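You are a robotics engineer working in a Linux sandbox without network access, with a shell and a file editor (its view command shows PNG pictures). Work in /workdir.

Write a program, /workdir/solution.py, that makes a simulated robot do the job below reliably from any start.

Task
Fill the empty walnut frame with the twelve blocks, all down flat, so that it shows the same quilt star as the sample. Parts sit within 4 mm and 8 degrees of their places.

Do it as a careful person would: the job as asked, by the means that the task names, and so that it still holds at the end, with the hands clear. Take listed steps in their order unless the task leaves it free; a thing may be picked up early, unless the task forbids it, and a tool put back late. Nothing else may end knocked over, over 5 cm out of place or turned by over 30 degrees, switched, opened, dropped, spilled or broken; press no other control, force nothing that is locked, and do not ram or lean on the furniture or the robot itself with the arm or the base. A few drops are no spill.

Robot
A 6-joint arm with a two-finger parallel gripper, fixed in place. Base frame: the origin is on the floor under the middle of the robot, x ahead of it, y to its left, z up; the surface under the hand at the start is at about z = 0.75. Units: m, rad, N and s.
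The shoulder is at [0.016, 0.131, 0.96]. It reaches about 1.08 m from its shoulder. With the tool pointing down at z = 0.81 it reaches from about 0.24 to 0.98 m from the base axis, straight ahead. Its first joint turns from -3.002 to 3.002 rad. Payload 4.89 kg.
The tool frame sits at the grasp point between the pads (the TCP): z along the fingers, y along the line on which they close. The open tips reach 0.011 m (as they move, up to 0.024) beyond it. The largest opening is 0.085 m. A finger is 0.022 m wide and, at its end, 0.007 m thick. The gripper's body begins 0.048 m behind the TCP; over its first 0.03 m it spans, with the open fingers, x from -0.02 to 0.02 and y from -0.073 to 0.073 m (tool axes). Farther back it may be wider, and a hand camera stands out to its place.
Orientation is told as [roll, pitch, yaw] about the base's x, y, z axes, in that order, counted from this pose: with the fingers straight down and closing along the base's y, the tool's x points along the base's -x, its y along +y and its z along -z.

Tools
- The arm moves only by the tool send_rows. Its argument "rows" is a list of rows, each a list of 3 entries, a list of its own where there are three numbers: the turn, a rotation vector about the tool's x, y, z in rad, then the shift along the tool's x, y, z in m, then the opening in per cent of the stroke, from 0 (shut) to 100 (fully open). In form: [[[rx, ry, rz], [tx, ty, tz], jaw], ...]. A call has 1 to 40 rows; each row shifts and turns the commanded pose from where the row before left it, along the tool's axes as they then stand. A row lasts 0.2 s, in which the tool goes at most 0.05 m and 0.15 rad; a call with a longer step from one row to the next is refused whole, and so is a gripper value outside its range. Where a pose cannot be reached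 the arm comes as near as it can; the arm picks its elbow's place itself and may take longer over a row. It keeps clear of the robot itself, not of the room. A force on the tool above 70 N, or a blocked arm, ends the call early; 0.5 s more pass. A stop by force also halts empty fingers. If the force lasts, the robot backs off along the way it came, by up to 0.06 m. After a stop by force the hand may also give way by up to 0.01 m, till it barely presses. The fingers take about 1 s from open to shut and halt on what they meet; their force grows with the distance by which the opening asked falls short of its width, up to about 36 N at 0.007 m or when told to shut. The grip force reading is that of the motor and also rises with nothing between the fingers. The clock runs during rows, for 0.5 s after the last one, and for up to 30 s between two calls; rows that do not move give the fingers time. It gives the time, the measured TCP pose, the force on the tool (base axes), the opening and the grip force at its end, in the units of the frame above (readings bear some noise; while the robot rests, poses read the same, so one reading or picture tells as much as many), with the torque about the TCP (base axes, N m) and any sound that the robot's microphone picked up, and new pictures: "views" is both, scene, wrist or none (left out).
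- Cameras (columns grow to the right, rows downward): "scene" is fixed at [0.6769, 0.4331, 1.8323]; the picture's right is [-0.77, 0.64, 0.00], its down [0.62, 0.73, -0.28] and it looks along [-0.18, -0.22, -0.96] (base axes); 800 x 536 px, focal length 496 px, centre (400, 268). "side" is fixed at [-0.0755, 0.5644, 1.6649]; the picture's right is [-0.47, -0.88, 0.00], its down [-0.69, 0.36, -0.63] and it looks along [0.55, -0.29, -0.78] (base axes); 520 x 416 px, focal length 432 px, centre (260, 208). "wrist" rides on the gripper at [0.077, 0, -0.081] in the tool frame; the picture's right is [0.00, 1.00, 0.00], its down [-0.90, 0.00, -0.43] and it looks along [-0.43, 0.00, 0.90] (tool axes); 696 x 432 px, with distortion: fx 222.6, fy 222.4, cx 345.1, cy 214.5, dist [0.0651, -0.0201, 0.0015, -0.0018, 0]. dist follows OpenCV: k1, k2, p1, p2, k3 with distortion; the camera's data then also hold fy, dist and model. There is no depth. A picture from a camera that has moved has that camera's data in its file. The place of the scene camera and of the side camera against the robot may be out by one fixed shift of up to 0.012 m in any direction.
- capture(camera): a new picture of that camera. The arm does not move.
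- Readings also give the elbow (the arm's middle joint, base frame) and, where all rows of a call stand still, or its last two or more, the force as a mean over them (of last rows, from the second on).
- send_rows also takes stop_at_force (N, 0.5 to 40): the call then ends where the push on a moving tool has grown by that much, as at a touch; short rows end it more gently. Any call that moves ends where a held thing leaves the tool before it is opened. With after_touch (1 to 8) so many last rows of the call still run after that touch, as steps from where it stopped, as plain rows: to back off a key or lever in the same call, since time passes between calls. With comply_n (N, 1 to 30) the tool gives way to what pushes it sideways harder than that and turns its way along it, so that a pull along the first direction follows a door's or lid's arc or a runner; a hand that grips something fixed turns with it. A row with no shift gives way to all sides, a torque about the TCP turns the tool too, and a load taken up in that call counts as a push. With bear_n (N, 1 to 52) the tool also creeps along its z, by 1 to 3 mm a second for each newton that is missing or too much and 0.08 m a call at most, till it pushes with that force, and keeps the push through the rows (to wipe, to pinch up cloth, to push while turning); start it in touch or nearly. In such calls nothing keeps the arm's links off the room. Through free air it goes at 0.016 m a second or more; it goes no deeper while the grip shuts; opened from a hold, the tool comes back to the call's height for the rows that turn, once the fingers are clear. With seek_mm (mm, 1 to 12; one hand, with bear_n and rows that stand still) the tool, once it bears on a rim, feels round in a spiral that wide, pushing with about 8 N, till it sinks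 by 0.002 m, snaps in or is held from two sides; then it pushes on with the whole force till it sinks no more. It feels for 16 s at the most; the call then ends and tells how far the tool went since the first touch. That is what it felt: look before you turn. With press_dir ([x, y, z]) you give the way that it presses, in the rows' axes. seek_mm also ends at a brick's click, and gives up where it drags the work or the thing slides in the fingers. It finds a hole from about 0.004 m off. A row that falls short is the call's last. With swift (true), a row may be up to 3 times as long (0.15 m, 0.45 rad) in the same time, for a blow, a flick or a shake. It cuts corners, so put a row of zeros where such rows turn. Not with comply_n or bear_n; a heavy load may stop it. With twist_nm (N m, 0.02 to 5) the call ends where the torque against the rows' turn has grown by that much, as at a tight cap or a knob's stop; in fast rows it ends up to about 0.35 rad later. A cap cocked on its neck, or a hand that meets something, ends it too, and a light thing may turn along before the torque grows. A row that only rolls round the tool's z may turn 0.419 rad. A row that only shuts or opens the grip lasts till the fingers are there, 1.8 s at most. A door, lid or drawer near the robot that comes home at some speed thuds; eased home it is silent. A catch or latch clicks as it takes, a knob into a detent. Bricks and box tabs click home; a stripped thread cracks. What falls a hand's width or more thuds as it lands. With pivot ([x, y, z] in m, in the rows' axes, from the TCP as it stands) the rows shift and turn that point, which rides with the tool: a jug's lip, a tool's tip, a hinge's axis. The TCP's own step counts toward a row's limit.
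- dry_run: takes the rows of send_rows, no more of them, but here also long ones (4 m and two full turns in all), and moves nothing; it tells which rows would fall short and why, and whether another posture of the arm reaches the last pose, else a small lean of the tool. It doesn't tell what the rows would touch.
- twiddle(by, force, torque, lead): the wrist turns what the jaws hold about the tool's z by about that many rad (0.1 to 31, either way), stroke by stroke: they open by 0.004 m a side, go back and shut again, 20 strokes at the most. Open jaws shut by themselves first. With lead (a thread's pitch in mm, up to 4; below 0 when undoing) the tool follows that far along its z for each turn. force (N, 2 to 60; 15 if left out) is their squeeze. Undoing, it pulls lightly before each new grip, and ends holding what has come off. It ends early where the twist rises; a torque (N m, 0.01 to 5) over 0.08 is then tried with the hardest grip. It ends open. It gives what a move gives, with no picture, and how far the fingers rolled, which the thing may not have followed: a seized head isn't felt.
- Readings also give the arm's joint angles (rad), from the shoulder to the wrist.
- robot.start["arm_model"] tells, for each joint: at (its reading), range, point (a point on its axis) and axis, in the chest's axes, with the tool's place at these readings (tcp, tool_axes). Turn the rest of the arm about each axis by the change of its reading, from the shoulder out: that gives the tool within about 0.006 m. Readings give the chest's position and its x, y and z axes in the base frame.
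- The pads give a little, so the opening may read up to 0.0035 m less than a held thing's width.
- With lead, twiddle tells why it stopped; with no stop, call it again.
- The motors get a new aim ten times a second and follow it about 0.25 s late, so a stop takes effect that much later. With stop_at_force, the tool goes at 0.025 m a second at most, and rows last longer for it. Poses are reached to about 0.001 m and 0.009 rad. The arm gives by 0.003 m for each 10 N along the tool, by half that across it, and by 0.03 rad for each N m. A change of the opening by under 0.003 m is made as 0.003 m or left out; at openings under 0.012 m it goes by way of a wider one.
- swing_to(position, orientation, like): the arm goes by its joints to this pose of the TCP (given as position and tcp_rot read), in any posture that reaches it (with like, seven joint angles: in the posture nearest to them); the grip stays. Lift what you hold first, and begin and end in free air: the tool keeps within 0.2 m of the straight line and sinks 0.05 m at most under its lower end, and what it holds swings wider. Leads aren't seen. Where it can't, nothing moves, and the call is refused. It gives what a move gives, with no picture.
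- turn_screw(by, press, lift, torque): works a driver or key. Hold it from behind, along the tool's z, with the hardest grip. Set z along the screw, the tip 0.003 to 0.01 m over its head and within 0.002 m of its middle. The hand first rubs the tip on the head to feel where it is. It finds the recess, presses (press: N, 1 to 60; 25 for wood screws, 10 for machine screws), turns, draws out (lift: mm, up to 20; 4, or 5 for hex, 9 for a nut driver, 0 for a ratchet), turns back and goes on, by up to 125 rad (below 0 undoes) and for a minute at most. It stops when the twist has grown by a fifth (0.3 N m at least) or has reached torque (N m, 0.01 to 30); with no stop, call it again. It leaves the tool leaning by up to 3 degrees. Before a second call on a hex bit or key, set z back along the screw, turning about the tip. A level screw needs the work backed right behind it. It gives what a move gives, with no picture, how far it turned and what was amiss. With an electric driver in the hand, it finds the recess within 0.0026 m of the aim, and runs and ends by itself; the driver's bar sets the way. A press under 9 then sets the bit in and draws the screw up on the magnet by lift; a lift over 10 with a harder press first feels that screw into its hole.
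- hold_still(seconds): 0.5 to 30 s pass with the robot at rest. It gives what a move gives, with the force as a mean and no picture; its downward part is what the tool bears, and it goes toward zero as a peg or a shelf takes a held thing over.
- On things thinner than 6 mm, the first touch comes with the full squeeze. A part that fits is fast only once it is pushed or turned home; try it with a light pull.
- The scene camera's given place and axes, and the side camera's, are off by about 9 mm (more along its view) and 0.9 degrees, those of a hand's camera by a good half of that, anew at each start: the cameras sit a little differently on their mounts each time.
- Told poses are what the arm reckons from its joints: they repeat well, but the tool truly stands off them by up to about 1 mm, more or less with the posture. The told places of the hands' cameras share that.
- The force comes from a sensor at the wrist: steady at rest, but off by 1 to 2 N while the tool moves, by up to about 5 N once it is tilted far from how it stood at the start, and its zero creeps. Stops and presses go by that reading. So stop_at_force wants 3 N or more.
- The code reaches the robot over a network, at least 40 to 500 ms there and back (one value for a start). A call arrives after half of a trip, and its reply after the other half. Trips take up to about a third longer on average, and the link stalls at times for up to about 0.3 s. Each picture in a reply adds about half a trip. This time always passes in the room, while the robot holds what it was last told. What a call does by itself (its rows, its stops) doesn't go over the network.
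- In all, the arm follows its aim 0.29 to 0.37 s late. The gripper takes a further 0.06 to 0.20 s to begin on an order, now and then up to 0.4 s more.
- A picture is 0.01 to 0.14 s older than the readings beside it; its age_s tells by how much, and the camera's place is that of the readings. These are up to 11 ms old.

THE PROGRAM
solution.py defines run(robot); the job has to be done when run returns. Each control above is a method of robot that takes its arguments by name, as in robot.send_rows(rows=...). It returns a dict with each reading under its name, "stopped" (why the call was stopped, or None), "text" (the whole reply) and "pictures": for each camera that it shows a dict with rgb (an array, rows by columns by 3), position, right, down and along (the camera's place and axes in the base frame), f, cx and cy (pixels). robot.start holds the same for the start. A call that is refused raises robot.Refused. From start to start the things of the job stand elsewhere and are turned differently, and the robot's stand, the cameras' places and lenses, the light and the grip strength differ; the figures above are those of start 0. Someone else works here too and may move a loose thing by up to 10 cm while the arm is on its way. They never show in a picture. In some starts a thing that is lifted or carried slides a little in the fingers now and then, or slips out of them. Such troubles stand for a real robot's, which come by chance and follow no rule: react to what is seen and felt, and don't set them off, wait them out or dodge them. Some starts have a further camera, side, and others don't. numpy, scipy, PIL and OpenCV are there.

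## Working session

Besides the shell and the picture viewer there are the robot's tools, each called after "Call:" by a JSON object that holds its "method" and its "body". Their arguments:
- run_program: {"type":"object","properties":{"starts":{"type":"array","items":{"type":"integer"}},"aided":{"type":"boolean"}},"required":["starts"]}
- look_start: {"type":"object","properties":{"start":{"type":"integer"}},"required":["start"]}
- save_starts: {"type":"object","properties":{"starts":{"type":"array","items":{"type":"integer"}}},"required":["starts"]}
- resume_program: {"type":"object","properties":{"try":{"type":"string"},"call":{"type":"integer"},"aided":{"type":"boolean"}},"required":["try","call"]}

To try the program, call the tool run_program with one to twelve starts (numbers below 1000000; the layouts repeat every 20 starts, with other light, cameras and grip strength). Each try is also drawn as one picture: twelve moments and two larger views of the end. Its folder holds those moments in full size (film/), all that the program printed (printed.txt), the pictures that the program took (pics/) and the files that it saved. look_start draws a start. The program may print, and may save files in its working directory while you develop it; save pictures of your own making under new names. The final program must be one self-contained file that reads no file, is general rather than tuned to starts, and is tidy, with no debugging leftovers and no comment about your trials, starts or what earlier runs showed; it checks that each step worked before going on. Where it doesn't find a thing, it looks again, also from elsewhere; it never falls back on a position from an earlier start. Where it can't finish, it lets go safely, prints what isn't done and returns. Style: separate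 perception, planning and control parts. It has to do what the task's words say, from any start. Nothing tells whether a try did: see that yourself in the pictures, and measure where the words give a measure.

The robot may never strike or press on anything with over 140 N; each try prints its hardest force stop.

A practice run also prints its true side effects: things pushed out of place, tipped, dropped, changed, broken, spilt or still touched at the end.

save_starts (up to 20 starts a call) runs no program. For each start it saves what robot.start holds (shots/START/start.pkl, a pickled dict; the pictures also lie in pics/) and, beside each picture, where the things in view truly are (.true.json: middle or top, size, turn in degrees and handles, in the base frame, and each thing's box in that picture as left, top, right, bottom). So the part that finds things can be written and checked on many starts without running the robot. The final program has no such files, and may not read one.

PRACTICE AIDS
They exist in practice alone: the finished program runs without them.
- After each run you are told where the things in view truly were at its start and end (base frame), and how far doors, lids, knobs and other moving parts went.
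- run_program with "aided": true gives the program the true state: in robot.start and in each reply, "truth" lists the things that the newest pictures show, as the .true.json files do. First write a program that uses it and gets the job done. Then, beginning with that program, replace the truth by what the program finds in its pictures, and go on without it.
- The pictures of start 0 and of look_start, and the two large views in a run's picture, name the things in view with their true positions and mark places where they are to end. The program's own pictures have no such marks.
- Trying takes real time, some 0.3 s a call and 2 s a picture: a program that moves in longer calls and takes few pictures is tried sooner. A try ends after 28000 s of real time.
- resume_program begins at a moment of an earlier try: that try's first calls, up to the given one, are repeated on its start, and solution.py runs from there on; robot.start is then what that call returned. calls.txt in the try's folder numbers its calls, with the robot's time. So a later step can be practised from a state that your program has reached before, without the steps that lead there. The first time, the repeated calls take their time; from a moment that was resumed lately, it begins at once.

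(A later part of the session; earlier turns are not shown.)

Call:
{"method": "run_program", "body": {"starts": [55,60,61,62,63,64,65,66,67,68]}}

```text
start 55: the program ran to its end; ended at 486 s after 261 calls; force stops 0; side effects: none; picture: runs/013_start55/film.png
truly, at the start (base frame, m): walnut frame middle [0.63, 0.23, 0.76], turned -90.0 degrees; corner block middle [0.532, 0.402, 0.761], turned 19.0 degrees; star point block middle [0.612, 0.395, 0.761], turned 133.0 degrees; star point block middle [0.626, 0.042, 0.761], turned -99.0 degrees; corner block middle [0.601, 0.516, 0.761], turned -23.0 degrees; star point block middle [0.538, 0.06, 0.761], turned -9.0 degrees; star point block middle [0.559, -0.069, 0.761], turned -22.0 degrees; corner block middle [0.69, 0.01, 0.761], turned -138.0 degrees; star point block middle [0.59, -0.144, 0.761], turned -19.0 degrees; star point block middle [0.678, 0.407, 0.761], turned 158.0 degrees; corner block middle [0.482, 0.573, 0.761], turned -103.0 degrees; star point block middle [0.677, 0.51, 0.761], turned 165.0 degrees; star point block middle [0.509, 0.194, 0.761], turned -78.0 degrees; badge front middle [0.77, 0.32, 0.754], turned -90.0 degrees; badge back middle [0.77, 0.24, 0.753], turned -90.0 degrees; gift box lid middle [0.78, 0.445, 0.76], turned -90.0 degrees
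truly, at the end (base frame, m): walnut frame middle [0.63, 0.229, 0.76], turned -90.0 degrees; corner block middle [0.577, 0.177, 0.773], turned 0.0 degrees; star point block middle [0.577, 0.211, 0.773], turned 91.0 degrees; star point block middle [0.682, 0.211, 0.773], turned 1.0 degrees; corner block middle [0.682, 0.176, 0.773], turned -90.0 degrees; star point block middle [0.612, 0.281, 0.773], turned 0.0 degrees; star point block middle [0.648, 0.282, 0.773], turned 90.0 degrees; corner block middle [0.577, 0.282, 0.773], turned -90.0 degrees; star point block middle [0.682, 0.246, 0.773], turned -90.0 degrees; star point block middle [0.578, 0.246, 0.773], turned 180.0 degrees; corner block middle [0.683, 0.281, 0.773], turned -90.0 degrees; star point block middle [0.647, 0.177, 0.773], turned -179.0 degrees; star point block middle [0.611, 0.177, 0.773], turned -90.0 degrees; badge back middle [0.77, 0.24, 0.753], turned -90.0 degrees; badge front middle [0.77, 0.32, 0.754], turned -90.0 degrees; plain card middle [0.8, 0.13, 0.75], turned -90.0 degrees
truly, parts that move: roller embosser folder turns from 0 (shut) to 110 (open) degrees: -0 at the start, -0 to -0 on the way, -0 at the end; roller embosser plate slides from 0 (shut) to 250 (open) mm: 0 at the start, 0 to 0 on the way, 0 at the end
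Done: the frame shows the star.

start 60: the program ran to its end; ended at 491 s after 268 calls; force stops 0; side effects: none; picture: runs/013_start60/film.png
truly, at the start (base frame, m): walnut frame middle [0.58, 0.23, 0.76], turned -90.0 degrees; corner block middle [0.635, 0.356, 0.761], turned -146.0 degrees; star point block middle [0.509, 0.525, 0.761], turned -12.0 degrees; star point block middle [0.66, -0.156, 0.761], turned -122.0 degrees; corner block middle [0.545, 0.372, 0.761], turned 19.0 degrees; star point block middle [0.558, 0.037, 0.761], turned -116.0 degrees; star point block middle [0.556, -0.097, 0.761], turned 126.0 degrees; corner block middle [0.55, -0.201, 0.761], turned -176.0 degrees; star point block middle [0.461, 0.095, 0.761], turned 174.0 degrees; star point block middle [0.44, 0.491, 0.761], turned -69.0 degrees; corner block middle [0.478, 0.387, 0.761], turned 57.0 degrees; star point block middle [0.592, 0.46, 0.761], turned 129.0 degrees; star point block middle [0.486, -0.147, 0.761], turned 147.0 degrees; gift tag middle [0.732, 0.005, 0.751], turned -90.0 degrees; roller embosser folder middle [0.8, -0.193, 0.8], turned to -0.0 degrees (shut 0.0, open 110.0); roller embosser plate middle [0.8, -0.19, 0.794], slid to 0.0 (shut 0.0, open 0.25)
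truly, at the end (base frame, m): walnut frame middle [0.58, 0.23, 0.76], turned -90.0 degrees; corner block middle [0.527, 0.177, 0.773], turned -180.0 degrees; star point block middle [0.561, 0.282, 0.773], turned 0.0 degrees; star point block middle [0.632, 0.212, 0.773], turned 0.0 degrees; corner block middle [0.527, 0.283, 0.773], turned 0.0 degrees; star point block middle [0.598, 0.178, 0.773], turned -180.0 degrees; star point block middle [0.528, 0.248, 0.773], turned 180.0 degrees; corner block middle [0.632, 0.283, 0.773], turned 180.0 degrees; star point block middle [0.527, 0.211, 0.773], turned 90.0 degrees; star point block middle [0.561, 0.177, 0.773], turned -90.0 degrees; corner block middle [0.633, 0.177, 0.773], turned 90.0 degrees; star point block middle [0.632, 0.248, 0.773], turned -90.0 degrees; star point block middle [0.597, 0.282, 0.773], turned 91.0 degrees; badge back middle [0.72, 0.24, 0.753], turned -90.0 degrees; badge front middle [0.72, 0.32, 0.754], turned -90.0 degrees; plain card middle [0.75, 0.13, 0.75], turned -90.0 degrees
truly, parts that move: roller embosser folder turns from 0 (shut) to 110 (open) degrees: -0 at the start, -0 to -0 on the way, -0 at the end; roller embosser plate slides from 0 (shut) to 250 (open) mm: 0 at the start, 0 to 0 on the way, 0 at the end
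Done: the frame shows the star.

start 61: the program ran to its end; ended at 599 s after 279 calls; force stops 0; side effects: none; picture: runs/013_start61/film.png
truly, at the start (base frame, m): walnut frame middle [0.634, 0.295, 0.76], turned -87.0 degrees; corner block middle [0.557, 0.429, 0.761], turned 29.0 degrees; star point block middle [0.634, 0.136, 0.761], turned -12.0 degrees; star point block middle [0.604, 0.067, 0.761], turned 56.0 degrees; corner block middle [0.502, 0.364, 0.761], turned -20.0 degrees; star point block middle [0.76, -0.036, 0.761], turned -107.0 degrees; star point block middle [0.628, -0.046, 0.761], turned 15.0 degrees; corner block middle [0.553, 0.003, 0.761], turned 96.0 degrees; star point block middle [0.669, 0.037, 0.761], turned 51.0 degrees; star point block middle [0.494, 0.437, 0.761], turned 93.0 degrees; corner block middle [0.656, 0.545, 0.761], turned 176.0 degrees; star point block middle [0.676, 0.466, 0.761], turned -38.0 degrees; star point block middle [0.52, 0.167, 0.761], turned 44.0 degrees; badge back middle [0.77, 0.29, 0.753], turned -90.0 degrees; plain card middle [0.8, 0.18, 0.75], turned -90.0 degrees; gift tag middle [0.782, 0.055, 0.751], turned -90.0 degrees
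truly, at the end (base frame, m): walnut frame middle [0.635, 0.294, 0.76], turned -88.0 degrees; corner block middle [0.58, 0.345, 0.773], turned 2.0 degrees; star point block middle [0.615, 0.345, 0.773], turned 1.0 degrees; star point block middle [0.688, 0.277, 0.773], turned 2.0 degrees; corner block middle [0.584, 0.239, 0.773], turned 2.0 degrees; star point block middle [0.686, 0.313, 0.773], turned -88.0 degrees; star point block middle [0.619, 0.241, 0.773], turned -88.0 degrees; corner block middle [0.69, 0.243, 0.773], turned 92.0 degrees; star point block middle [0.583, 0.275, 0.773], turned 92.0 degrees; star point block middle [0.651, 0.347, 0.773], turned 92.0 degrees; corner block middle [0.686, 0.348, 0.773], turned -178.0 degrees; star point block middle [0.655, 0.242, 0.773], turned -178.0 degrees; star point block middle [0.582, 0.311, 0.773], turned -178.0 degrees; badge back middle [0.77, 0.29, 0.753], turned -90.0 degrees; badge front middle [0.77, 0.37, 0.754], turned -90.0 degrees; plain card middle [0.8, 0.18, 0.75], turned -90.0 degrees
truly, parts that move: roller embosser folder turns from 0 (shut) to 110 (open) degrees: -0 at the start, -0 to -0 on the way, -0 at the end; roller embosser plate slides from 0 (shut) to 250 (open) mm: 0 at the start, 0 to 0 on the way, 0 at the end
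Trying again, as a teal block has slipped from the fingers.
Done: the frame shows the star.

start 62: the program ran to its end; ended at 597 s after 288 calls; force stops 0; side effects: none; picture: runs/013_start62/film.png
truly, at the start (base frame, m): walnut frame middle [0.747, 0.403, 0.76], turned 94.0 degrees; corner block middle [0.751, 0.559, 0.761], turned 10.0 degrees; star point block middle [0.618, 0.452, 0.761], turned 58.0 degrees; star point block middle [0.635, 0.083, 0.761], turned 5.0 degrees; corner block middle [0.588, 0.755, 0.761], turned -81.0 degrees; star point block middle [0.77, 0.224, 0.761], turned -171.0 degrees; star point block middle [0.746, 0.053, 0.761], turned -173.0 degrees; corner block middle [0.73, 0.145, 0.761], turned 27.0 degrees; star point block middle [0.618, 0.195, 0.761], turned 92.0 degrees; star point block middle [0.61, 0.606, 0.761], turned -115.0 degrees; corner block middle [0.644, 0.55, 0.761], turned -176.0 degrees; star point block middle [0.675, 0.635, 0.761], turned 42.0 degrees; star point block middle [0.816, 0.048, 0.761], turned -94.0 degrees
truly, at the end (base frame, m): walnut frame middle [0.747, 0.403, 0.76], turned 94.0 degrees; corner block middle [0.691, 0.452, 0.773], turned 3.0 degrees; star point block middle [0.695, 0.381, 0.773], turned 93.0 degrees; star point block middle [0.76, 0.456, 0.773], turned 93.0 degrees; corner block middle [0.796, 0.459, 0.773], turned -86.0 degrees; star point block middle [0.769, 0.352, 0.773], turned -177.0 degrees; star point block middle [0.801, 0.389, 0.773], turned 4.0 degrees; corner block middle [0.803, 0.354, 0.773], turned 4.0 degrees; star point block middle [0.797, 0.425, 0.773], turned -87.0 degrees; star point block middle [0.693, 0.417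, 0.773], turned -177.0 degrees; corner block middle [0.697, 0.347, 0.773], turned -176.0 degrees; star point block middle [0.725, 0.454, 0.773], turned 3.0 degrees; star point block middle [0.733, 0.35, 0.773], turned -86.0 degrees; badge back middle [0.87, 0.39, 0.753], turned -90.0 degrees; badge front middle [0.87, 0.47, 0.754], turned -90.0 degrees; badge back middle [0.93, 0.39, 0.753], turned -90.0 degrees
truly, parts that move: roller embosser folder turns from 0 (shut) to 110 (open) degrees: -0 at the start, -0 to -0 on the way, -0 at the end; roller embosser plate slides from 0 (shut) to 250 (open) mm: 0 at the start, 0 to 0 on the way, 0 at the end
Done: the frame shows the star.

start 63: the program ran to its end; ended at 533 s after 280 calls; force stops 0; side effects: none; picture: runs/013_start63/film.png
truly, at the start (base frame, m): walnut frame middle [0.63, 0.28, 0.76], turned -90.0 degrees; corner block middle [0.568, 0.528, 0.761], turned 36.0 degrees; star point block middle [0.501, 0.294, 0.761], turned -179.0 degrees; star point block middle [0.614, 0.068, 0.761], turned 11.0 degrees; corner block middle [0.686, 0.422, 0.761], turned 173.0 degrees; star point block middle [0.702, 0.036, 0.762], turned 60.0 degrees; star point block middle [0.546, 0.062, 0.761], turned -69.0 degrees; corner block middle [0.596, 0.146, 0.761], turned 177.0 degrees; star point block middle [0.49, 0.127, 0.761], turned -3.0 degrees; star point block middle [0.576, 0.424, 0.761], turned -150.0 degrees; corner block middle [0.51, 0.473, 0.761], turned 90.0 degrees; star point block middle [0.698, 0.51, 0.761], turned 37.0 degrees; star point block middle [0.761, -0.11, 0.761], turned 105.0 degrees; gift tag middle [0.753, 0.052, 0.751], turned -60.0 degrees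; roller embosser folder middle [0.85, -0.143, 0.8], turned to -0.0 degrees (shut 0.0, open 110.0); roller embosser plate middle [0.85, -0.14, 0.794], slid to 0.0 (shut 0.0, open 0.25)
truly, at the end (base frame, m): walnut frame middle [0.63, 0.28, 0.76], turned -90.0 degrees; corner block middle [0.683, 0.333, 0.773], turned 0.0 degrees; star point block middle [0.578, 0.263, 0.773], turned 90.0 degrees; star point block middle [0.649, 0.332, 0.773], turned 90.0 degrees; corner block middle [0.577, 0.333, 0.773], turned 179.0 degrees; star point block middle [0.649, 0.228, 0.773], turned -180.0 degrees; star point block middle [0.683, 0.261, 0.773], turned 0.0 degrees; corner block middle [0.577, 0.227, 0.773], turned 180.0 degrees; star point block middle [0.613, 0.332, 0.773], turned 0.0 degrees; star point block middle [0.578, 0.298, 0.773], turned -180.0 degrees; corner block middle [0.683, 0.227, 0.773], turned 90.0 degrees; star point block middle [0.683, 0.295, 0.773], turned -91.0 degrees; star point block middle [0.613, 0.228, 0.773], turned -90.0 degrees; badge back middle [0.77, 0.29, 0.753], turned -90.0 degrees; badge front middle [0.77, 0.37, 0.754], turned -90.0 degrees; plain card middle [0.8, 0.18, 0.75], turned -90.0 degrees
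truly, parts that move: roller embosser folder turns from 0 (shut) to 110 (open) degrees: -0 at the start, -0 to -0 on the way, -0 at the end; roller embosser plate slides from 0 (shut) to 250 (open) mm: 0 at the start, 0 to 0 on the way, 0 at the end
Done: the frame shows the star.

start 64: the program ran to its end; ended at 754 s after 145 calls; force stops 0; side effects: none; picture: runs/013_start64/film.png
truly, at the start (base frame, m): walnut frame middle [0.756, 0.412, 0.76], turned 94.0 degrees; corner block middle [0.788, 0.533, 0.761], turned 179.0 degrees; star point block middle [0.651, 0.672, 0.761], turned -13.0 degrees; star point block middle [0.806, 0.156, 0.761], turned 119.0 degrees; corner block middle [0.705, 0.579, 0.761], turned 7.0 degrees; star point block middle [0.714, 0.082, 0.761], turned 124.0 degrees; star point block middle [0.804, 0.264, 0.761], turned -116.0 degrees; corner block middle [0.68, 0.022, 0.761], turned -102.0 degrees; star point block middle [0.683, 0.262, 0.761], turned 44.0 degrees; star point block middle [0.786, 0.595, 0.761], turned 3.0 degrees; corner block middle [0.644, 0.581, 0.761], turned 124.0 degrees; star point block middle [0.712, 0.652, 0.761], turned 31.0 degrees; star point block middle [0.824, 0.027, 0.761], turned -122.0 degrees
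truly, at the end (base frame, m): walnut frame middle [0.756, 0.412, 0.76], turned 94.0 degrees; corner block middle [0.707, 0.364, 0.773], turned -176.0 degrees; star point block middle [0.651, 0.672, 0.761], turned -13.0 degrees; star point block middle [0.806, 0.156, 0.761], turned 119.0 degrees; corner block middle [0.705, 0.579, 0.761], turned 7.0 degrees; star point block middle [0.714, 0.082, 0.761], turned 124.0 degrees; star point block middle [0.804, 0.264, 0.761], turned -116.0 degrees; corner block middle [0.68, 0.022, 0.761], turned -102.0 degrees; star point block middle [0.683, 0.262, 0.761], turned 44.0 degrees; star point block middle [0.786, 0.595, 0.761], turned 3.0 degrees; corner block middle [0.644, 0.581, 0.761], turned 124.0 degrees; star point block middle [0.712, 0.652, 0.761], turned 31.0 degrees; star point block middle [0.824, 0.027, 0.761], turned -122.0 degrees; badge back middle [0.92, 0.39, 0.753], turned -90.0 degrees; badge front middle [0.92, 0.47, 0.754], turned -90.0 degrees; plain card middle [0.95, 0.28, 0.75], turned -90.0 degrees
truly, parts that move: roller embosser folder turns from 0 (shut) to 110 (open) degrees: -0 at the start, -0 to -0 on the way, -0 at the end; roller embosser plate slides from 0 (shut) to 250 (open) mm: 0 at the start, 0 to 0 on the way, 0 at the end
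 there is no free spot to lay a block down.
Trying again, as there is no free spot to lay a block down.
Trying again, as there is no free spot to lay a block down.
Trying again, as there is no free spot to lay a block down.
Trying again, as there is no free spot to lay a block down.
Trying again, as there is no free spot to lay a block down.
Trying again, as there is no free spot to lay a block down.
Trying again, as there is no free spot to lay a block down.
Trying again, as there is no free spot to lay a block down.
Trying again, as there is no free spot to lay a block down.
Trying again, as there is no free spot to lay a block down.
Trying again, as there is no free spot to lay a block down.
Trying again, as there is no free spot to lay a block down.
Trying again, as there is no free spot to lay a block down.
Trying again, as there is no free spot to lay a block down.
Trying again, as there is no free spot to lay a block down.
Trying again, as there is no free spot to lay a block down.
Trying again, as there is no free spot to lay a block down.
Trying again, as there is no free spot to lay a block down.
Trying again, as there is no free spot to lay a block down.
Trying again, as there is no free spot to lay a block down.
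Trying again, as there is no free spot to lay a block down.
Trying again, as there is no free spot to lay a block down.
Trying again, as there is no free spot to lay a block down.
Trying again, as there is no free spot to lay a block down.
Trying again, as there is no free spot to lay a block down.
Trying again, as there is no free spot to lay a block down.
Trying again, as there is no free spot to lay a block down.
Trying again, as there is no free spot to lay a block down.
Trying again, as there is no free spot to lay a block down.
Trying again, as there is no free spot to lay a block down.
Trying again, as there is no free spot to lay a block down.
Trying again, as there is no free spot to lay a block down.
Trying again, as there is no free spot to lay a block down.
Trying again, as there is no free spot to lay a block down.
Trying again, as there is no free spot to lay a block down.
Trying again, as there is no free spot to lay a block down.
Trying again, as there is no free spot to lay a block down.
Trying again, as there is no free spot to lay a block down.
Trying again, as there is no free spot to lay a block down.
Trying again, as there is no free spot to lay a block down.
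Not done: 12 of the twelve blocks are not in the frame.

start 65: the program ran to its end; ended at 685 s after 296 calls; force stops 0; side effects: none; picture: runs/013_start65/film.png
truly, at the start (base frame, m): walnut frame middle [0.729, 0.276, 0.76], turned -90.0 degrees; corner block middle [0.709, 0.451, 0.761], turned 76.0 degrees; star point block middle [0.662, 0.127, 0.761], turned 105.0 degrees; star point block middle [0.601, 0.237, 0.761], turned -25.0 degrees; corner block middle [0.656, 0.547, 0.761], turned 140.0 degrees; star point block middle [0.742, -0.058, 0.761], turned -32.0 degrees; star point block middle [0.757, 0.04, 0.761], turned -94.0 degrees; corner block middle [0.731, 0.129, 0.761], turned -144.0 degrees; star point block middle [0.795, 0.122, 0.761], turned -4.0 degrees; star point block middle [0.619, 0.485, 0.761], turned -174.0 degrees; corner block middle [0.755, 0.396, 0.761], turned -176.0 degrees; star point block middle [0.779, 0.602, 0.761], turned 19.0 degrees; star point block middle [0.694, 0.009, 0.761], turned 64.0 degrees
truly, at the end (base frame, m): walnut frame middle [0.728, 0.276, 0.76], turned -90.0 degrees; corner block middle [0.781, 0.223, 0.773], turned 90.0 degrees; star point block middle [0.675, 0.257, 0.773], turned 90.0 degrees; star point block middle [0.747, 0.329, 0.773], turned 90.0 degrees; corner block middle [0.781, 0.329, 0.773], turned -180.0 degrees; star point block middle [0.781, 0.293, 0.773], turned -90.0 degrees; star point block middle [0.71, 0.224, 0.773], turned -89.0 degrees; corner block middle [0.675, 0.328, 0.773], turned -180.0 degrees; star point block middle [0.711, 0.328, 0.773], turned 0.0 degrees; star point block middle [0.676, 0.293, 0.773], turned -180.0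 degrees; corner block middle [0.676, 0.223, 0.773], turned -180.0 degrees; star point block middle [0.746, 0.223, 0.773], turned -180.0 degrees; star point block middle [0.781, 0.257, 0.773], turned 0.0 degrees; badge back middle [0.87, 0.29, 0.753], turned -90.0 degrees; plain card middle [0.9, 0.18, 0.75], turned -90.0 degrees; badge front middle [0.87, 0.37, 0.754], turned -90.0 degrees
truly, parts that move: roller embosser folder turns from 0 (shut) to 110 (open) degrees: -0 at the start, -0 to -0 on the way, -0 at the end; roller embosser plate slides from 0 (shut) to 250 (open) mm: 0 at the start, 0 to 0 on the way, 0 at the end
Trying again, as the fingers have not got hold of a yellow block.
Done: the frame shows the star.

start 66: the program ran to its end; ended at 693 s after 298 calls; force stops 0; side effects: none; picture: runs/013_start66/film.png
truly, at the start (base frame, m): walnut frame middle [0.601, 0.375, 0.76], turned 0.0 degrees; corner block middle [0.784, 0.287, 0.762], turned 169.0 degrees; star point block middle [0.546, 0.598, 0.761], turned -101.0 degrees; star point block middle [0.662, 0.005, 0.761], turned 157.0 degrees; corner block middle [0.638, 0.524, 0.761], turned -136.0 degrees; star point block middle [0.742, 0.347, 0.761], turned -98.0 degrees; star point block middle [0.746, 0.015, 0.761], turned 77.0 degrees; corner block middle [0.729, 0.193, 0.761], turned -167.0 degrees; star point block middle [0.604, 0.192, 0.761], turned -174.0 degrees; star point block middle [0.557, 0.697, 0.761], turned 38.0 degrees; corner block middle [0.739, 0.5, 0.761], turned -56.0 degrees; star point block middle [0.73, 0.674, 0.761], turned 162.0 degrees; star point block middle [0.617, 0.122, 0.761], turned -115.0 degrees; badge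 back middle [0.82, 0.39, 0.753], turned -90.0 degrees; badge front middle [0.82, 0.47, 0.754], turned -90.0 degrees
truly, at the end (base frame, m): walnut frame middle [0.601, 0.375, 0.76], turned 0.0 degrees; corner block middle [0.652, 0.428, 0.773], turned -90.0 degrees; star point block middle [0.62, 0.322, 0.773], turned 180.0 degrees; star point block middle [0.549, 0.392, 0.773], turned -180.0 degrees; corner block middle [0.548, 0.427, 0.773], turned -180.0 degrees; star point block middle [0.583, 0.428, 0.773], turned 1.0 degrees; star point block middle [0.653, 0.356, 0.773], turned 0.0 degrees; corner block middle [0.654, 0.322, 0.773], turned 180.0 degrees; star point block middle [0.548, 0.356, 0.773], turned 90.0 degrees; star point block middle [0.617, 0.428, 0.773], turned 91.0 degrees; corner block middle [0.548, 0.322, 0.773], turned -90.0 degrees; star point block middle [0.653, 0.394, 0.773], turned -89.0 degrees; star point block middle [0.583, 0.322, 0.773], turned -89.0 degrees; badge back middle [0.82, 0.39, 0.753], turned -90.0 degrees; badge front middle [0.82, 0.47, 0.754], turned -90.0 degrees; plain card middle [0.85, 0.293, 0.75], turned -78.0 degrees
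truly, parts that move: roller embosser folder turns from 0 (shut) to 110 (open) degrees: -0 at the start, -0 to -0 on the way, -0 at the end; roller embosser plate slides from 0 (shut) to 250 (open) mm: 0 at the start, 0 to 0 on the way, 0 at the end
Done: the frame shows the star.

start 67: the program ran to its end; ended at 643 s after 303 calls; force stops 0; side effects: none; picture: runs/013_start67/film.png
truly, at the start (base frame, m): walnut frame middle [0.734, 0.355, 0.76], turned -90.0 degrees; corner block middle [0.716, 0.191, 0.761], turned -118.0 degrees; star point block middle [0.764, 0.553, 0.761], turned -117.0 degrees; star point block middle [0.605, 0.334, 0.761], turned -43.0 degrees; corner block middle [0.618, 0.526, 0.761], turned 168.0 degrees; star point block middle [0.805, -0.056, 0.761], turned -93.0 degrees; star point block middle [0.787, 0.084, 0.761], turned 64.0 degrees; corner block middle [0.645, 0.127, 0.761], turned 84.0 degrees; star point block middle [0.868, 0.034, 0.761], turned -108.0 degrees; star point block middle [0.679, 0.483, 0.761], turned -60.0 degrees; corner block middle [0.582, 0.429, 0.761], turned -18.0 degrees; star point block middle [0.711, 0.615, 0.761], turned -26.0 degrees; star point block middle [0.741, -0.032, 0.761], turned -76.0 degrees
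truly, at the end (base frame, m): walnut frame middle [0.734, 0.355, 0.76], turned -90.0 degrees; corner block middle [0.681, 0.302, 0.773], turned -90.0 degrees; star point block middle [0.682, 0.338, 0.773], turned 91.0 degrees; star point block middle [0.716, 0.302, 0.773], turned -90.0 degrees; corner block middle [0.681, 0.408, 0.773], turned -180.0 degrees; star point block middle [0.786, 0.373, 0.773], turned -89.0 degrees; star point block middle [0.752, 0.407, 0.773], turned 90.0 degrees; corner block middle [0.787, 0.302, 0.773], turned 90.0 degrees; star point block middle [0.717, 0.407, 0.773], turned 0.0 degrees; star point block middle [0.682, 0.373, 0.773], turned -180.0 degrees; corner block middle [0.787, 0.408, 0.773], turned 0.0 degrees; star point block middle [0.752, 0.303, 0.773], turned -180.0 degrees; star point block middle [0.786, 0.337, 0.773], turned 0.0 degrees; badge back middle [0.87, 0.34, 0.753], turned -90.0 degrees; badge front middle [0.87, 0.42, 0.754], turned -90.0 degrees; badge back middle [0.93, 0.34, 0.753], turned -90.0 degrees
truly, parts that move: roller embosser folder turns from 0 (shut) to 110 (open) degrees: -0 at the start, -0 to -0 on the way, -0 at the end; roller embosser plate slides from 0 (shut) to 250 (open) mm: 0 at the start, 0 to 0 on the way, 0 at the end
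Trying again, as the fingers have not got hold of a red block.
Done: the frame shows the star.

start 68: the program ran to its end; ended at 597 s after 298 calls; force stops 0; side effects: none; picture: runs/013_start68/film.png
truly, at the start (base frame, m): walnut frame middle [0.73, 0.38, 0.76], turned -90.0 degrees; corner block middle [0.742, 0.546, 0.761], turned 71.0 degrees; star point block middle [0.64, 0.524, 0.761], turned 36.0 degrees; star point block middle [0.814, 0.086, 0.761], turned -45.0 degrees; corner block middle [0.589, 0.326, 0.761], turned 155.0 degrees; star point block middle [0.621, 0.181, 0.761], turned 132.0 degrees; star point block middle [0.64, -0.026, 0.761], turned -19.0 degrees; corner block middle [0.626, 0.047, 0.761], turned -67.0 degrees; star point block middle [0.685, 0.172, 0.761], turned 60.0 degrees; star point block middle [0.681, 0.619, 0.761], turned 34.0 degrees; corner block middle [0.761, 0.703, 0.761], turned 9.0 degrees; star point block middle [0.61, 0.385, 0.761], turned -8.0 degrees; star point block middle [0.79, 0.226, 0.761], turned -113.0 degrees
truly, at the end (base frame, m): walnut frame middle [0.73, 0.38, 0.76], turned -90.0 degrees; corner block middle [0.676, 0.432, 0.773], turned 90.0 degrees; star point block middle [0.711, 0.432, 0.773], turned 0.0 degrees; star point block middle [0.747, 0.432, 0.773], turned 90.0 degrees; corner block middle [0.677, 0.327, 0.773], turned -180.0 degrees; star point block middle [0.782, 0.398, 0.773], turned -90.0 degrees; star point block middle [0.712, 0.327, 0.773], turned -90.0 degrees; corner block middle [0.783, 0.327, 0.773], turned -90.0 degrees; star point block middle [0.678, 0.361, 0.773], turned 90.0 degrees; star point block middle [0.782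, 0.363, 0.773], turned 0.0 degrees; corner block middle [0.782, 0.433, 0.773], turned 0.0 degrees; star point block middle [0.749, 0.328, 0.773], turned -180.0 degrees; star point block middle [0.677, 0.398, 0.773], turned -180.0 degrees; badge back middle [0.87, 0.39, 0.753], turned -90.0 degrees; badge front middle [0.87, 0.47, 0.754], turned -90.0 degrees; plain card middle [0.9, 0.28, 0.75], turned -90.0 degrees
truly, parts that move: roller embosser folder turns from 0 (shut) to 110 (open) degrees: -0 at the start, -0 to -0 on the way, -0 at the end; roller embosser plate slides from 0 (shut) to 250 (open) mm: 0 at the start, 0 to 0 on the way, 0 at the end
Done: the frame shows the star.
```

```bash
cd /workdir && cat src/i_job.py
```

```text
# ======================================================================================
# The job
# ======================================================================================

class Job:
    MOST_STEPS = 90
    SURVEY = ((0.11, -0.3, -1.5), (-0.04, -0.24, 0.0), (-0.04, 0.22, 0.0), (0.09, 0.2, 1.5))
    SEARCH_OFFSETS = ((0, 0), (0.05, -0.3), (0, 0.25), (-0.08, -0.15), (0.1, -0.15), (0.1, 0.15), (-0.1, 0.1),
                      (0, -0.45), (0.15, 0), (0, 0.01), (0.1, -0.35), (-0.05, 0.3))

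    def __init__(self, robot):
        self.start = robot.start
        self.arm, self.reach, self.scene = Arm(robot), Reach(robot.start), Scene()
        self.held = None
        self.search_offsets = list(self.SEARCH_OFFSETS)

    # ---- moving and looking ----

    def check_hold(self):
        if self.held is not None and not self.arm.holds_block:
            raise Trouble(f"a {self.held.colour} block has slipped from the fingers")

    def head_for(self, goal):
        """Go to a pose round what is in the way; False if the arm doesn't get there."""
        for _ in range(2):
            arrived = self.arm.follow(plan_path(self.scene, self.reach, self.arm.pose, goal, self.held))
            self.check_hold()
            if arrived:
                return True
            if self.arm.reading["stopped"]:
                self.arm.follow([self.arm.pose.shifted(0.06 * UP)], 0.02)
                break
        note("not there", self.arm.reading["stopped"], goal)
        return False

    def travel(self, goal):
        if not self.head_for(goal):
            self.scene.balked.append(goal.backed(-LOOK_BACK))
            raise Trouble("the arm has not got where it was sent")

    def look_from(self, pose):
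        """A view from that pose, or from as near to it as the arm gets."""
        self.head_for(pose)
        return self.arm.look()

    def look_at(self, target, distance, yaw=0.0, lean=0.0):
        return self.look_from(self.reach.looking(target, distance, yaw, lean))

    # ---- getting to know the table ----

    def hiders(self, frame):
        load = [] if self.held is None else [carried(self.held, self.arm.pose)]
        return [*self.scene.seated_blocks(frame), *self.scene.loose, *load]

    def track_frame(self, view):
        """Follow the frame in a view, however far it has been moved; False if it isn't seen."""
        last = self.scene.frame
        frame, agreement = fit_frame(view, last, self.hiders)
        if agreement < 0.6:
            spotted = spot_frame(view)[1]
            if spotted is not None:
                yaw = last.yaw + wrap(spotted.yaw - last.yaw, QUARTER)
                frame, agreement = fit_frame(view, frame_box(*spotted.centre[:2], yaw), self.hiders)
        note("track", round(agreement, 2), (frame.centre[:2] * 1e3).round(1), round(np.degrees(frame.yaw), 2))
        if agreement >= 0.6:
            self.scene.frame = frame
        return agreement >= 0.6

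    def views_for_frame(self, guesses):
        """Views of the guessed places and then of the whole table, for as long as they are asked for."""
        for place in [*guesses, *lattice([0.6, 0.8], [0.3, 0.0, 0.6, -0.3], [TABLE_Z])]:
            yield self.look_at(place, 0.32)
        raise Trouble("the frame is not to be seen")

    def find_frame(self):
        next(filter(self.track_frame, self.views_for_frame([self.scene.frame.centre])))

    def calibrate_camera(self):
        """Find the frame and, from views around it, how the hand's camera really sits."""
        def take(view):
            sighting = sight_frame(view)
            if sighting:
                self.scene.frame = sighting[0]
                views.append(view)
                sightings.append(sighting)
            return sighting

        spotted = [spot_frame(View(picture)) for name, picture in self.start["pictures"].items() if name != "wrist"]
        guesses = [frame.centre for match, frame in sorted(spotted, key=lambda spot: -spot[0]) if match > 0.2]
        for extra in (0.0, 0.01, 0.025, 0.04):
            views, sightings = [], []
            next(filter(take, self.views_for_frame(guesses)))
            self.scene.relief.add(views, [self.scene.frame])
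            for aside, distance, yaw in ((0, 0.19, 1.5), (0.055, 0.165, 0), (-0.055, 0.165, 0), (0, 0.19, -1.5)):
                take(self.look_at(self.scene.frame.centre + [0, aside, 0], distance + extra, yaw + 5 * extra))
            if len(views) >= 4:
                mount, frame, agreement = calibrate(views, sightings)
                note("cal", len(views), round(agreement, 2))
                if agreement > 0.6:
                    self.arm.mount, self.scene.frame = mount, frame
                    return views
            guesses = [self.scene.frame.centre]
        raise Trouble("the views of the frame do not agree")

    def study_sample(self, views):
        """Look at the sample from several sides until its star can be read."""
        near, looks = spot_sample(views, self.scene.frame), []
        for swing in (-0.6, 0.0, -1.1, 0.5, -0.3, 1.0, -0.8, 0.2):
            looks.insert(0, self.look_at(near, 0.29, self.reach.bearing(near) + swing, 0.45))
            near = spot_sample(looks, self.scene.frame)
            reading = read_sample(looks[:2], near) if len(looks) > 1 else None
            if reading:
                self.scene.sample, self.scene.star = sample_boxes(reading[0]), reading[1]
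                return looks
        raise Trouble("the sample can't be read")

    def note_flat_blocks(self, views):
        """Add the missing blocks that lie flat in these views."""
        scene = self.scene
        for colour in COLOURS:
            if scene.missing(colour) > 0:
                found = find_flat_blocks(views, colour, scene.frame.centre, scene.obstacles())
                scene.loose += found[:scene.missing(colour)]

    def prepare(self):
        scene = self.scene
        self.arm.grip(WIDE)
        views = self.calibrate_camera()
        views += [self.look_at(scene.frame.centre + [x, y, 0], 0.33, yaw) for x, y, yaw in self.SURVEY]
        views += self.study_sample(views)
        self.note_flat_blocks(views)
        scene.ground += [*scene.frame.corners(), *(block.centre for block in scene.loose)]
        scene.relief.add(views, [scene.frame, *scene.loose])

    def recheck_seated(self, views):
        """Take a block that has been pushed along the channel for a loose one."""
        scene = self.scene
        for cell in [cell for cell in scene.filled if scene.empty_neighbours(cell)]:
            ways = np.subtract(scene.empty_neighbours(cell), cell) @ scene.frame.axes[:, :2].T
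            place = seated(scene.frame, cell, scene.star[cell])
            block = fit_flat_block(views, place.colour, place.centre)
            note("recheck", cell, ((block.centre - place.centre) * 1e3).round(1), is_sure(views, block))
            if max(ways @ (block.centre - place.centre)) > 0.003 and is_sure(views, block):
                scene.filled.remove(cell)
                scene.loose.append(replace(block, studied=True))

    def look_around(self, place):
        """Look at a place from three sides, or six, and note the missing blocks there, however they lie."""
        scene, views = self.scene, []
        for swings in ((-1.4, 0.0, 1.4), (-2.3, 0.7, 2.3)):
            views += [self.look_from(pose) for pose in plan_looks(scene, self.reach, place, swings, self.arm.pose.yaw)]
            if scene.frame.distance(place) < 0.1 and len(views) == 3:
                if not any(map(self.track_frame, views)):
                    self.find_frame()
                self.recheck_seated(views)
            for colour in COLOURS:
                while scene.missing(colour) > 0:
                    block = find_block_near(views, colour, place, [*scene.loose, *scene.seated_blocks()], scene.sample)
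                    note("around", place.round(3), colour, block and (block.centre.round(4), block.axes[2].round(2)))
                    if block is None:
                        break
                    scene.add_block(block)
            self.note_flat_blocks(views)
            if not any(map(scene.missing, COLOURS)):
                return

    def search(self):
        """Nothing can be done with what is known, so look afresh at the table."""
        scene = self.scene
        if not any(map(scene.missing, COLOURS)):
            scene.forget(scene.loose[0])
        else:
            scene.to_look_at.append(scene.frame.centre + [*self.search_offsets[0], 0])
        self.search_offsets.pop(0)

    # ---- one block ----

    def confirm(self, grasp):
        """Go to just above a grasp and fit it to the block as it lies now; None if that needs a look around."""
        block = grasp.block
        if grasp.shows_block or block.studied:
            self.arm.grip(grasp.opening)
            self.travel(grasp.pose.backed(LOOK_BACK))
        if grasp.shows_block:
            view = self.arm.look()
            seen = fit_flat_block([view], block.colour, block.centre).twin_like(block)
            if is_sure([view], seen):
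                block.centre, block.axes = seen.centre, seen.axes
                return replace(grasp, pose=self.reach.holding(grasp.held, block))
            note("unsure", block.colour, block.studied, block_evidence(view, seen).round(2))
        if block.studied:
            return grasp
        self.scene.forget(block)
        return None

    def pick_up(self, grasp):
        """Go down by touch, take the block and lift it."""
        arm, scene, block = self.arm, self.scene, grasp.block
        above, near = grasp.pose.backed(LOOK_BACK), grasp.pose.backed(0.025)
        way = lifting_way(scene, self.reach, grasp)
        if way[2] < 0.99: note("way", way.round(2))
        if (arm.align(above, 0.003) and arm.feel(near.position - arm.pose.position, 0.005)
                and arm.align(near, 0.0009) and arm.feel(grasp.pose.position - near.position, 0.003)):
            arm.grip(arm.SQUEEZE)
        if not arm.holds_block:
            note("missed", arm.width, arm.reading["stopped"], (arm.pose.offset_to(grasp.pose)[1] * 1e3).round(1))
            scene.balked.append(grasp.pose)
            scene.forget(block)
            arm.grip(grasp.opening)
            arm.follow([above], 0.02)
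            raise Trouble(f"the fingers have not got hold of a {block.colour} block")
        scene.loose.remove(block)
        self.held = replace(grasp.held, centre=in_hand(block, arm.pose).centre * [1, 0, 1])
        self.lift(way, max(CARRY_Z - block.centre[2], 0.02))

    def lift(self, way, rise):
        """Raise the held block by touch, drawing it out towards the robot if something is over it."""
        arm = self.arm
        height = arm.pose.position[2] + rise
        arm.follow([arm.pose.shifted(0.004 * UP)])
        for _ in range(3):
            self.check_hold()
            if arm.feel(way * (height - arm.pose.position[2]) / way[2], 0.005):
                break
            self.check_hold()
            note("lift touched", arm.reading["force"])
            arm.follow([arm.pose.shifted(-0.003 * way)])
            arm.feel(0.015 * unit((self.reach.base - arm.pose.position) * [1, 1, 0]), 0.005)
        self.check_hold()

    def sits_firmly(self, view):
        """Measure how the block sits between the fingers; False if it isn't much as it was taken."""
        block, slid = fit_held_block(view, carried(self.held, view.tool))
        note("held", None if block is None else ((in_hand(block, view.tool).centre - self.held.centre) * 1e3).round(1), slid)
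        if block is not None:
            self.held = in_hand(block, view.tool)
        return block is not None and not slid

    def let_go(self):
        self.arm.grip(WIDE)
        self.held = None
        self.arm.follow([self.arm.pose.backed(LOOK_BACK)], 0.02)

    def lower_into(self, cell, target, nudge):
        """Lower the held block into its cell by touch; True once it stands on the floor."""
        arm = self.arm
        entry, final = seating_shifts(self.scene, cell, arm.pose)

        def pose(shift, height):
            return self.reach.holding(self.held, target.shifted(shift + height * UP))

        def sink(height):
            return arm.feel((pose(entry, height).position - arm.pose.position) * UP, 0.002)

        entry = entry + nudge * arm.pose.axes[:, 1]
        rim = FRAME_HEIGHT - FLOOR_HEIGHT
        for above, below, slack in ((CARRY_Z - target.centre[2], rim + 0.003, (0.0007, 0.0009, 0.002)),
                                    (rim + 0.003, 0.003, (0.0009, 0.0004, 0.001))):
            # A brush with the edge of the cell stops the arm once, but lets the block past.
            if not (arm.align(pose(entry, above), slack) and (sink(below) or (arm.holds_block and sink(below)))):
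                note("balked at", (arm.pose.offset_to(pose(entry, 0))[1] * 1e3).round(1), arm.reading["torque"])
                return False
        note("in", (arm.pose.offset_to(pose(entry, 0))[1] * 1e3).round(1), arm.reading["force"])
        arm.feel(pose(final, 0.003).position - arm.pose.position, 0.002)
        touched = not arm.feel(-0.007 * UP, 0.0012)
        note("floor", touched, (arm.pose.offset_to(pose(final, 0))[1] * 1e3).round(1), arm.reading["force"])
        return touched and arm.holds_block and abs(arm.pose.position[2] - pose(final, 0).position[2]) < 0.0025

    def check_cell(self, cell):
        """Count a cell as filled if it shows its design, or else have it looked at."""
        scene = self.scene
        view = self.arm.look()
        self.track_frame(view)
        note("placed", True, round(cell_agreement([view], scene.frame, scene.star)[cell], 2))
        if cell_agreement([view], scene.frame, scene.star)[cell] > 0.5:
            scene.filled.add(cell)
        else:
            scene.to_look_at.append(seated(scene.frame, cell, scene.star[cell]).centre)

    def insert(self, cell):
        """Set the held block into its cell; it stays in the hand if it won't go in."""
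        arm, scene, nudges = self.arm, self.scene, [0, 0.0009, -0.0009, 0]
        for _ in range(7):
            placing = cell_placing(scene, self.reach, self.held, [cell])
            if not nudges:
                scene.to_look_at.append(seated(scene.frame, cell, scene.star[cell]).centre)
            if placing is None or not nudges:
                return
            self.travel(self.reach.holding(self.held, hovering(placing.target)))
            view = arm.look()
            self.check_hold()
            if not self.sits_firmly(view):
                return
            if not self.track_frame(view):
                self.find_frame()
                continue
            target = seated(scene.frame, cell, scene.star[cell]).twin_like(placing.target)
            note("frame", ((target.centre - placing.target.centre) * 1e3).round(1))
            if np.linalg.norm(target.centre - placing.target.centre) > 0.008:
                continue
            if self.lower_into(cell, target, nudges.pop(0)):
                self.let_go()
                return self.check_cell(cell)
            self.check_hold()
            arm.follow([arm.pose.shifted((CARRY_Z - carried(self.held, arm.pose).centre[2]) * UP)], 0.02)
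            self.check_hold()

    def lay_down(self):
        """Lay the held block on a free spot of the table."""
        arm, scene = self.arm, self.scene
        placing = table_placing(scene, self.reach, self.held, free_spots(scene, self.reach), arm.pose.yaw)
        if placing is None:
            raise Trouble("there is no free spot to lay a block down")
        hover, down = (self.reach.holding(self.held, place) for place in (hovering(placing.target), placing.target))
        self.travel(hover)
        touched = not arm.feel(down.position - hover.position - 0.012 * UP, 0.0025)
        self.check_hold()
        note("laid", touched, placing.target.centre.round(3), placing.target.lies_flat, ((arm.pose.position - down.position) * 1e3).round(1))
        if not touched or arm.pose.position[2] > down.position[2] + 0.012:
            scene.balked.append(down)
            arm.follow([hover], 0.02)
            raise Trouble("the spot for laying a block down is not free")
        self.let_go()
        scene.loose.append(placing.target)

    # ---- the whole ----

    def transfer(self, grasp, placing):
        grasp = self.confirm(grasp)
        if grasp is not None and grasp_cost(self.scene, self.reach, grasp) < np.inf:
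            self.pick_up(grasp)
            if placing.cell is not None:
                self.insert(placing.cell)

    def verify(self):
        """Look the star over; cells that don't show their design count as empty again."""
        scene = self.scene
        self.find_frame()
        views = [self.look_at(scene.frame.centre, 0.22, yaw) for yaw in (0.8, -0.8)]
        agreement = cell_agreement(views, scene.frame, scene.star)
        note("final", np.round(list(agreement.values()), 2))
        scene.filled = {cell for cell in CELLS if agreement[cell] > 0.4}
        if len(scene.filled) < len(CELLS):
            scene.to_look_at.append(scene.frame.centre)
        return len(scene.filled) == len(CELLS)

    def step(self):
        """Do the next thing that is due; False when there is nothing more to do."""
        scene = self.scene
        if self.held is not None and self.arm.holds_block:
            self.lay_down()
        elif self.held is not None:
            scene.to_look_at.append(self.arm.pose.position)
            self.let_go()
        elif scene.to_look_at:
            self.look_around(np.r_[scene.to_look_at.pop()[:2], TABLE_Z + FRAME_HEIGHT])
        elif len(scene.filled) == len(CELLS):
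            return not self.verify()
        elif (transfer := plan_transfer(scene, self.reach)) is not None:
            grasp, placing = transfer
            note("plan", grasp.block.colour, grasp.block.centre.round(3), placing.cell, np.round([grasp.pose.yaw, np.arccos(min(-grasp.pose.axes[2, 2], 1)), grasp.opening, placing.cost], 2))
            self.transfer(*transfer)
        elif self.search_offsets:
            self.search()
        else:
            return False
        return True

    def fill(self):
        for _ in range(self.MOST_STEPS):
            try:
                if not self.step():
                    return
            except Trouble as trouble:
                note("trouble", trouble)
                print(f"Trying again, as {trouble}.")

    def withdraw(self):
        """Set down what is still held and take the hand clear."""
        if self.held is not None:
            self.arm.feel((TABLE_Z - self.arm.pose.position[2]) * UP, 0.003)
            self.let_go()
        self.arm.follow([self.arm.pose.shifted(max(TABLE_Z + 0.15 - self.arm.pose.position[2], 0.01) * UP)])


def run(robot):
    job = Job(robot)
    try:
        job.prepare()
        note("prepared", [b.colour[0] for b in job.scene.loose], job.arm.mount.round(4))
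        job.fill()
    except Trouble as trouble:
        print(f"Stopped, as {trouble}.")
    job.withdraw()
    left = len(CELLS) - len(job.scene.filled)
    print(f"Not done: {left} of the twelve blocks are not in the frame." if left else "Done: the frame shows the star.")
```

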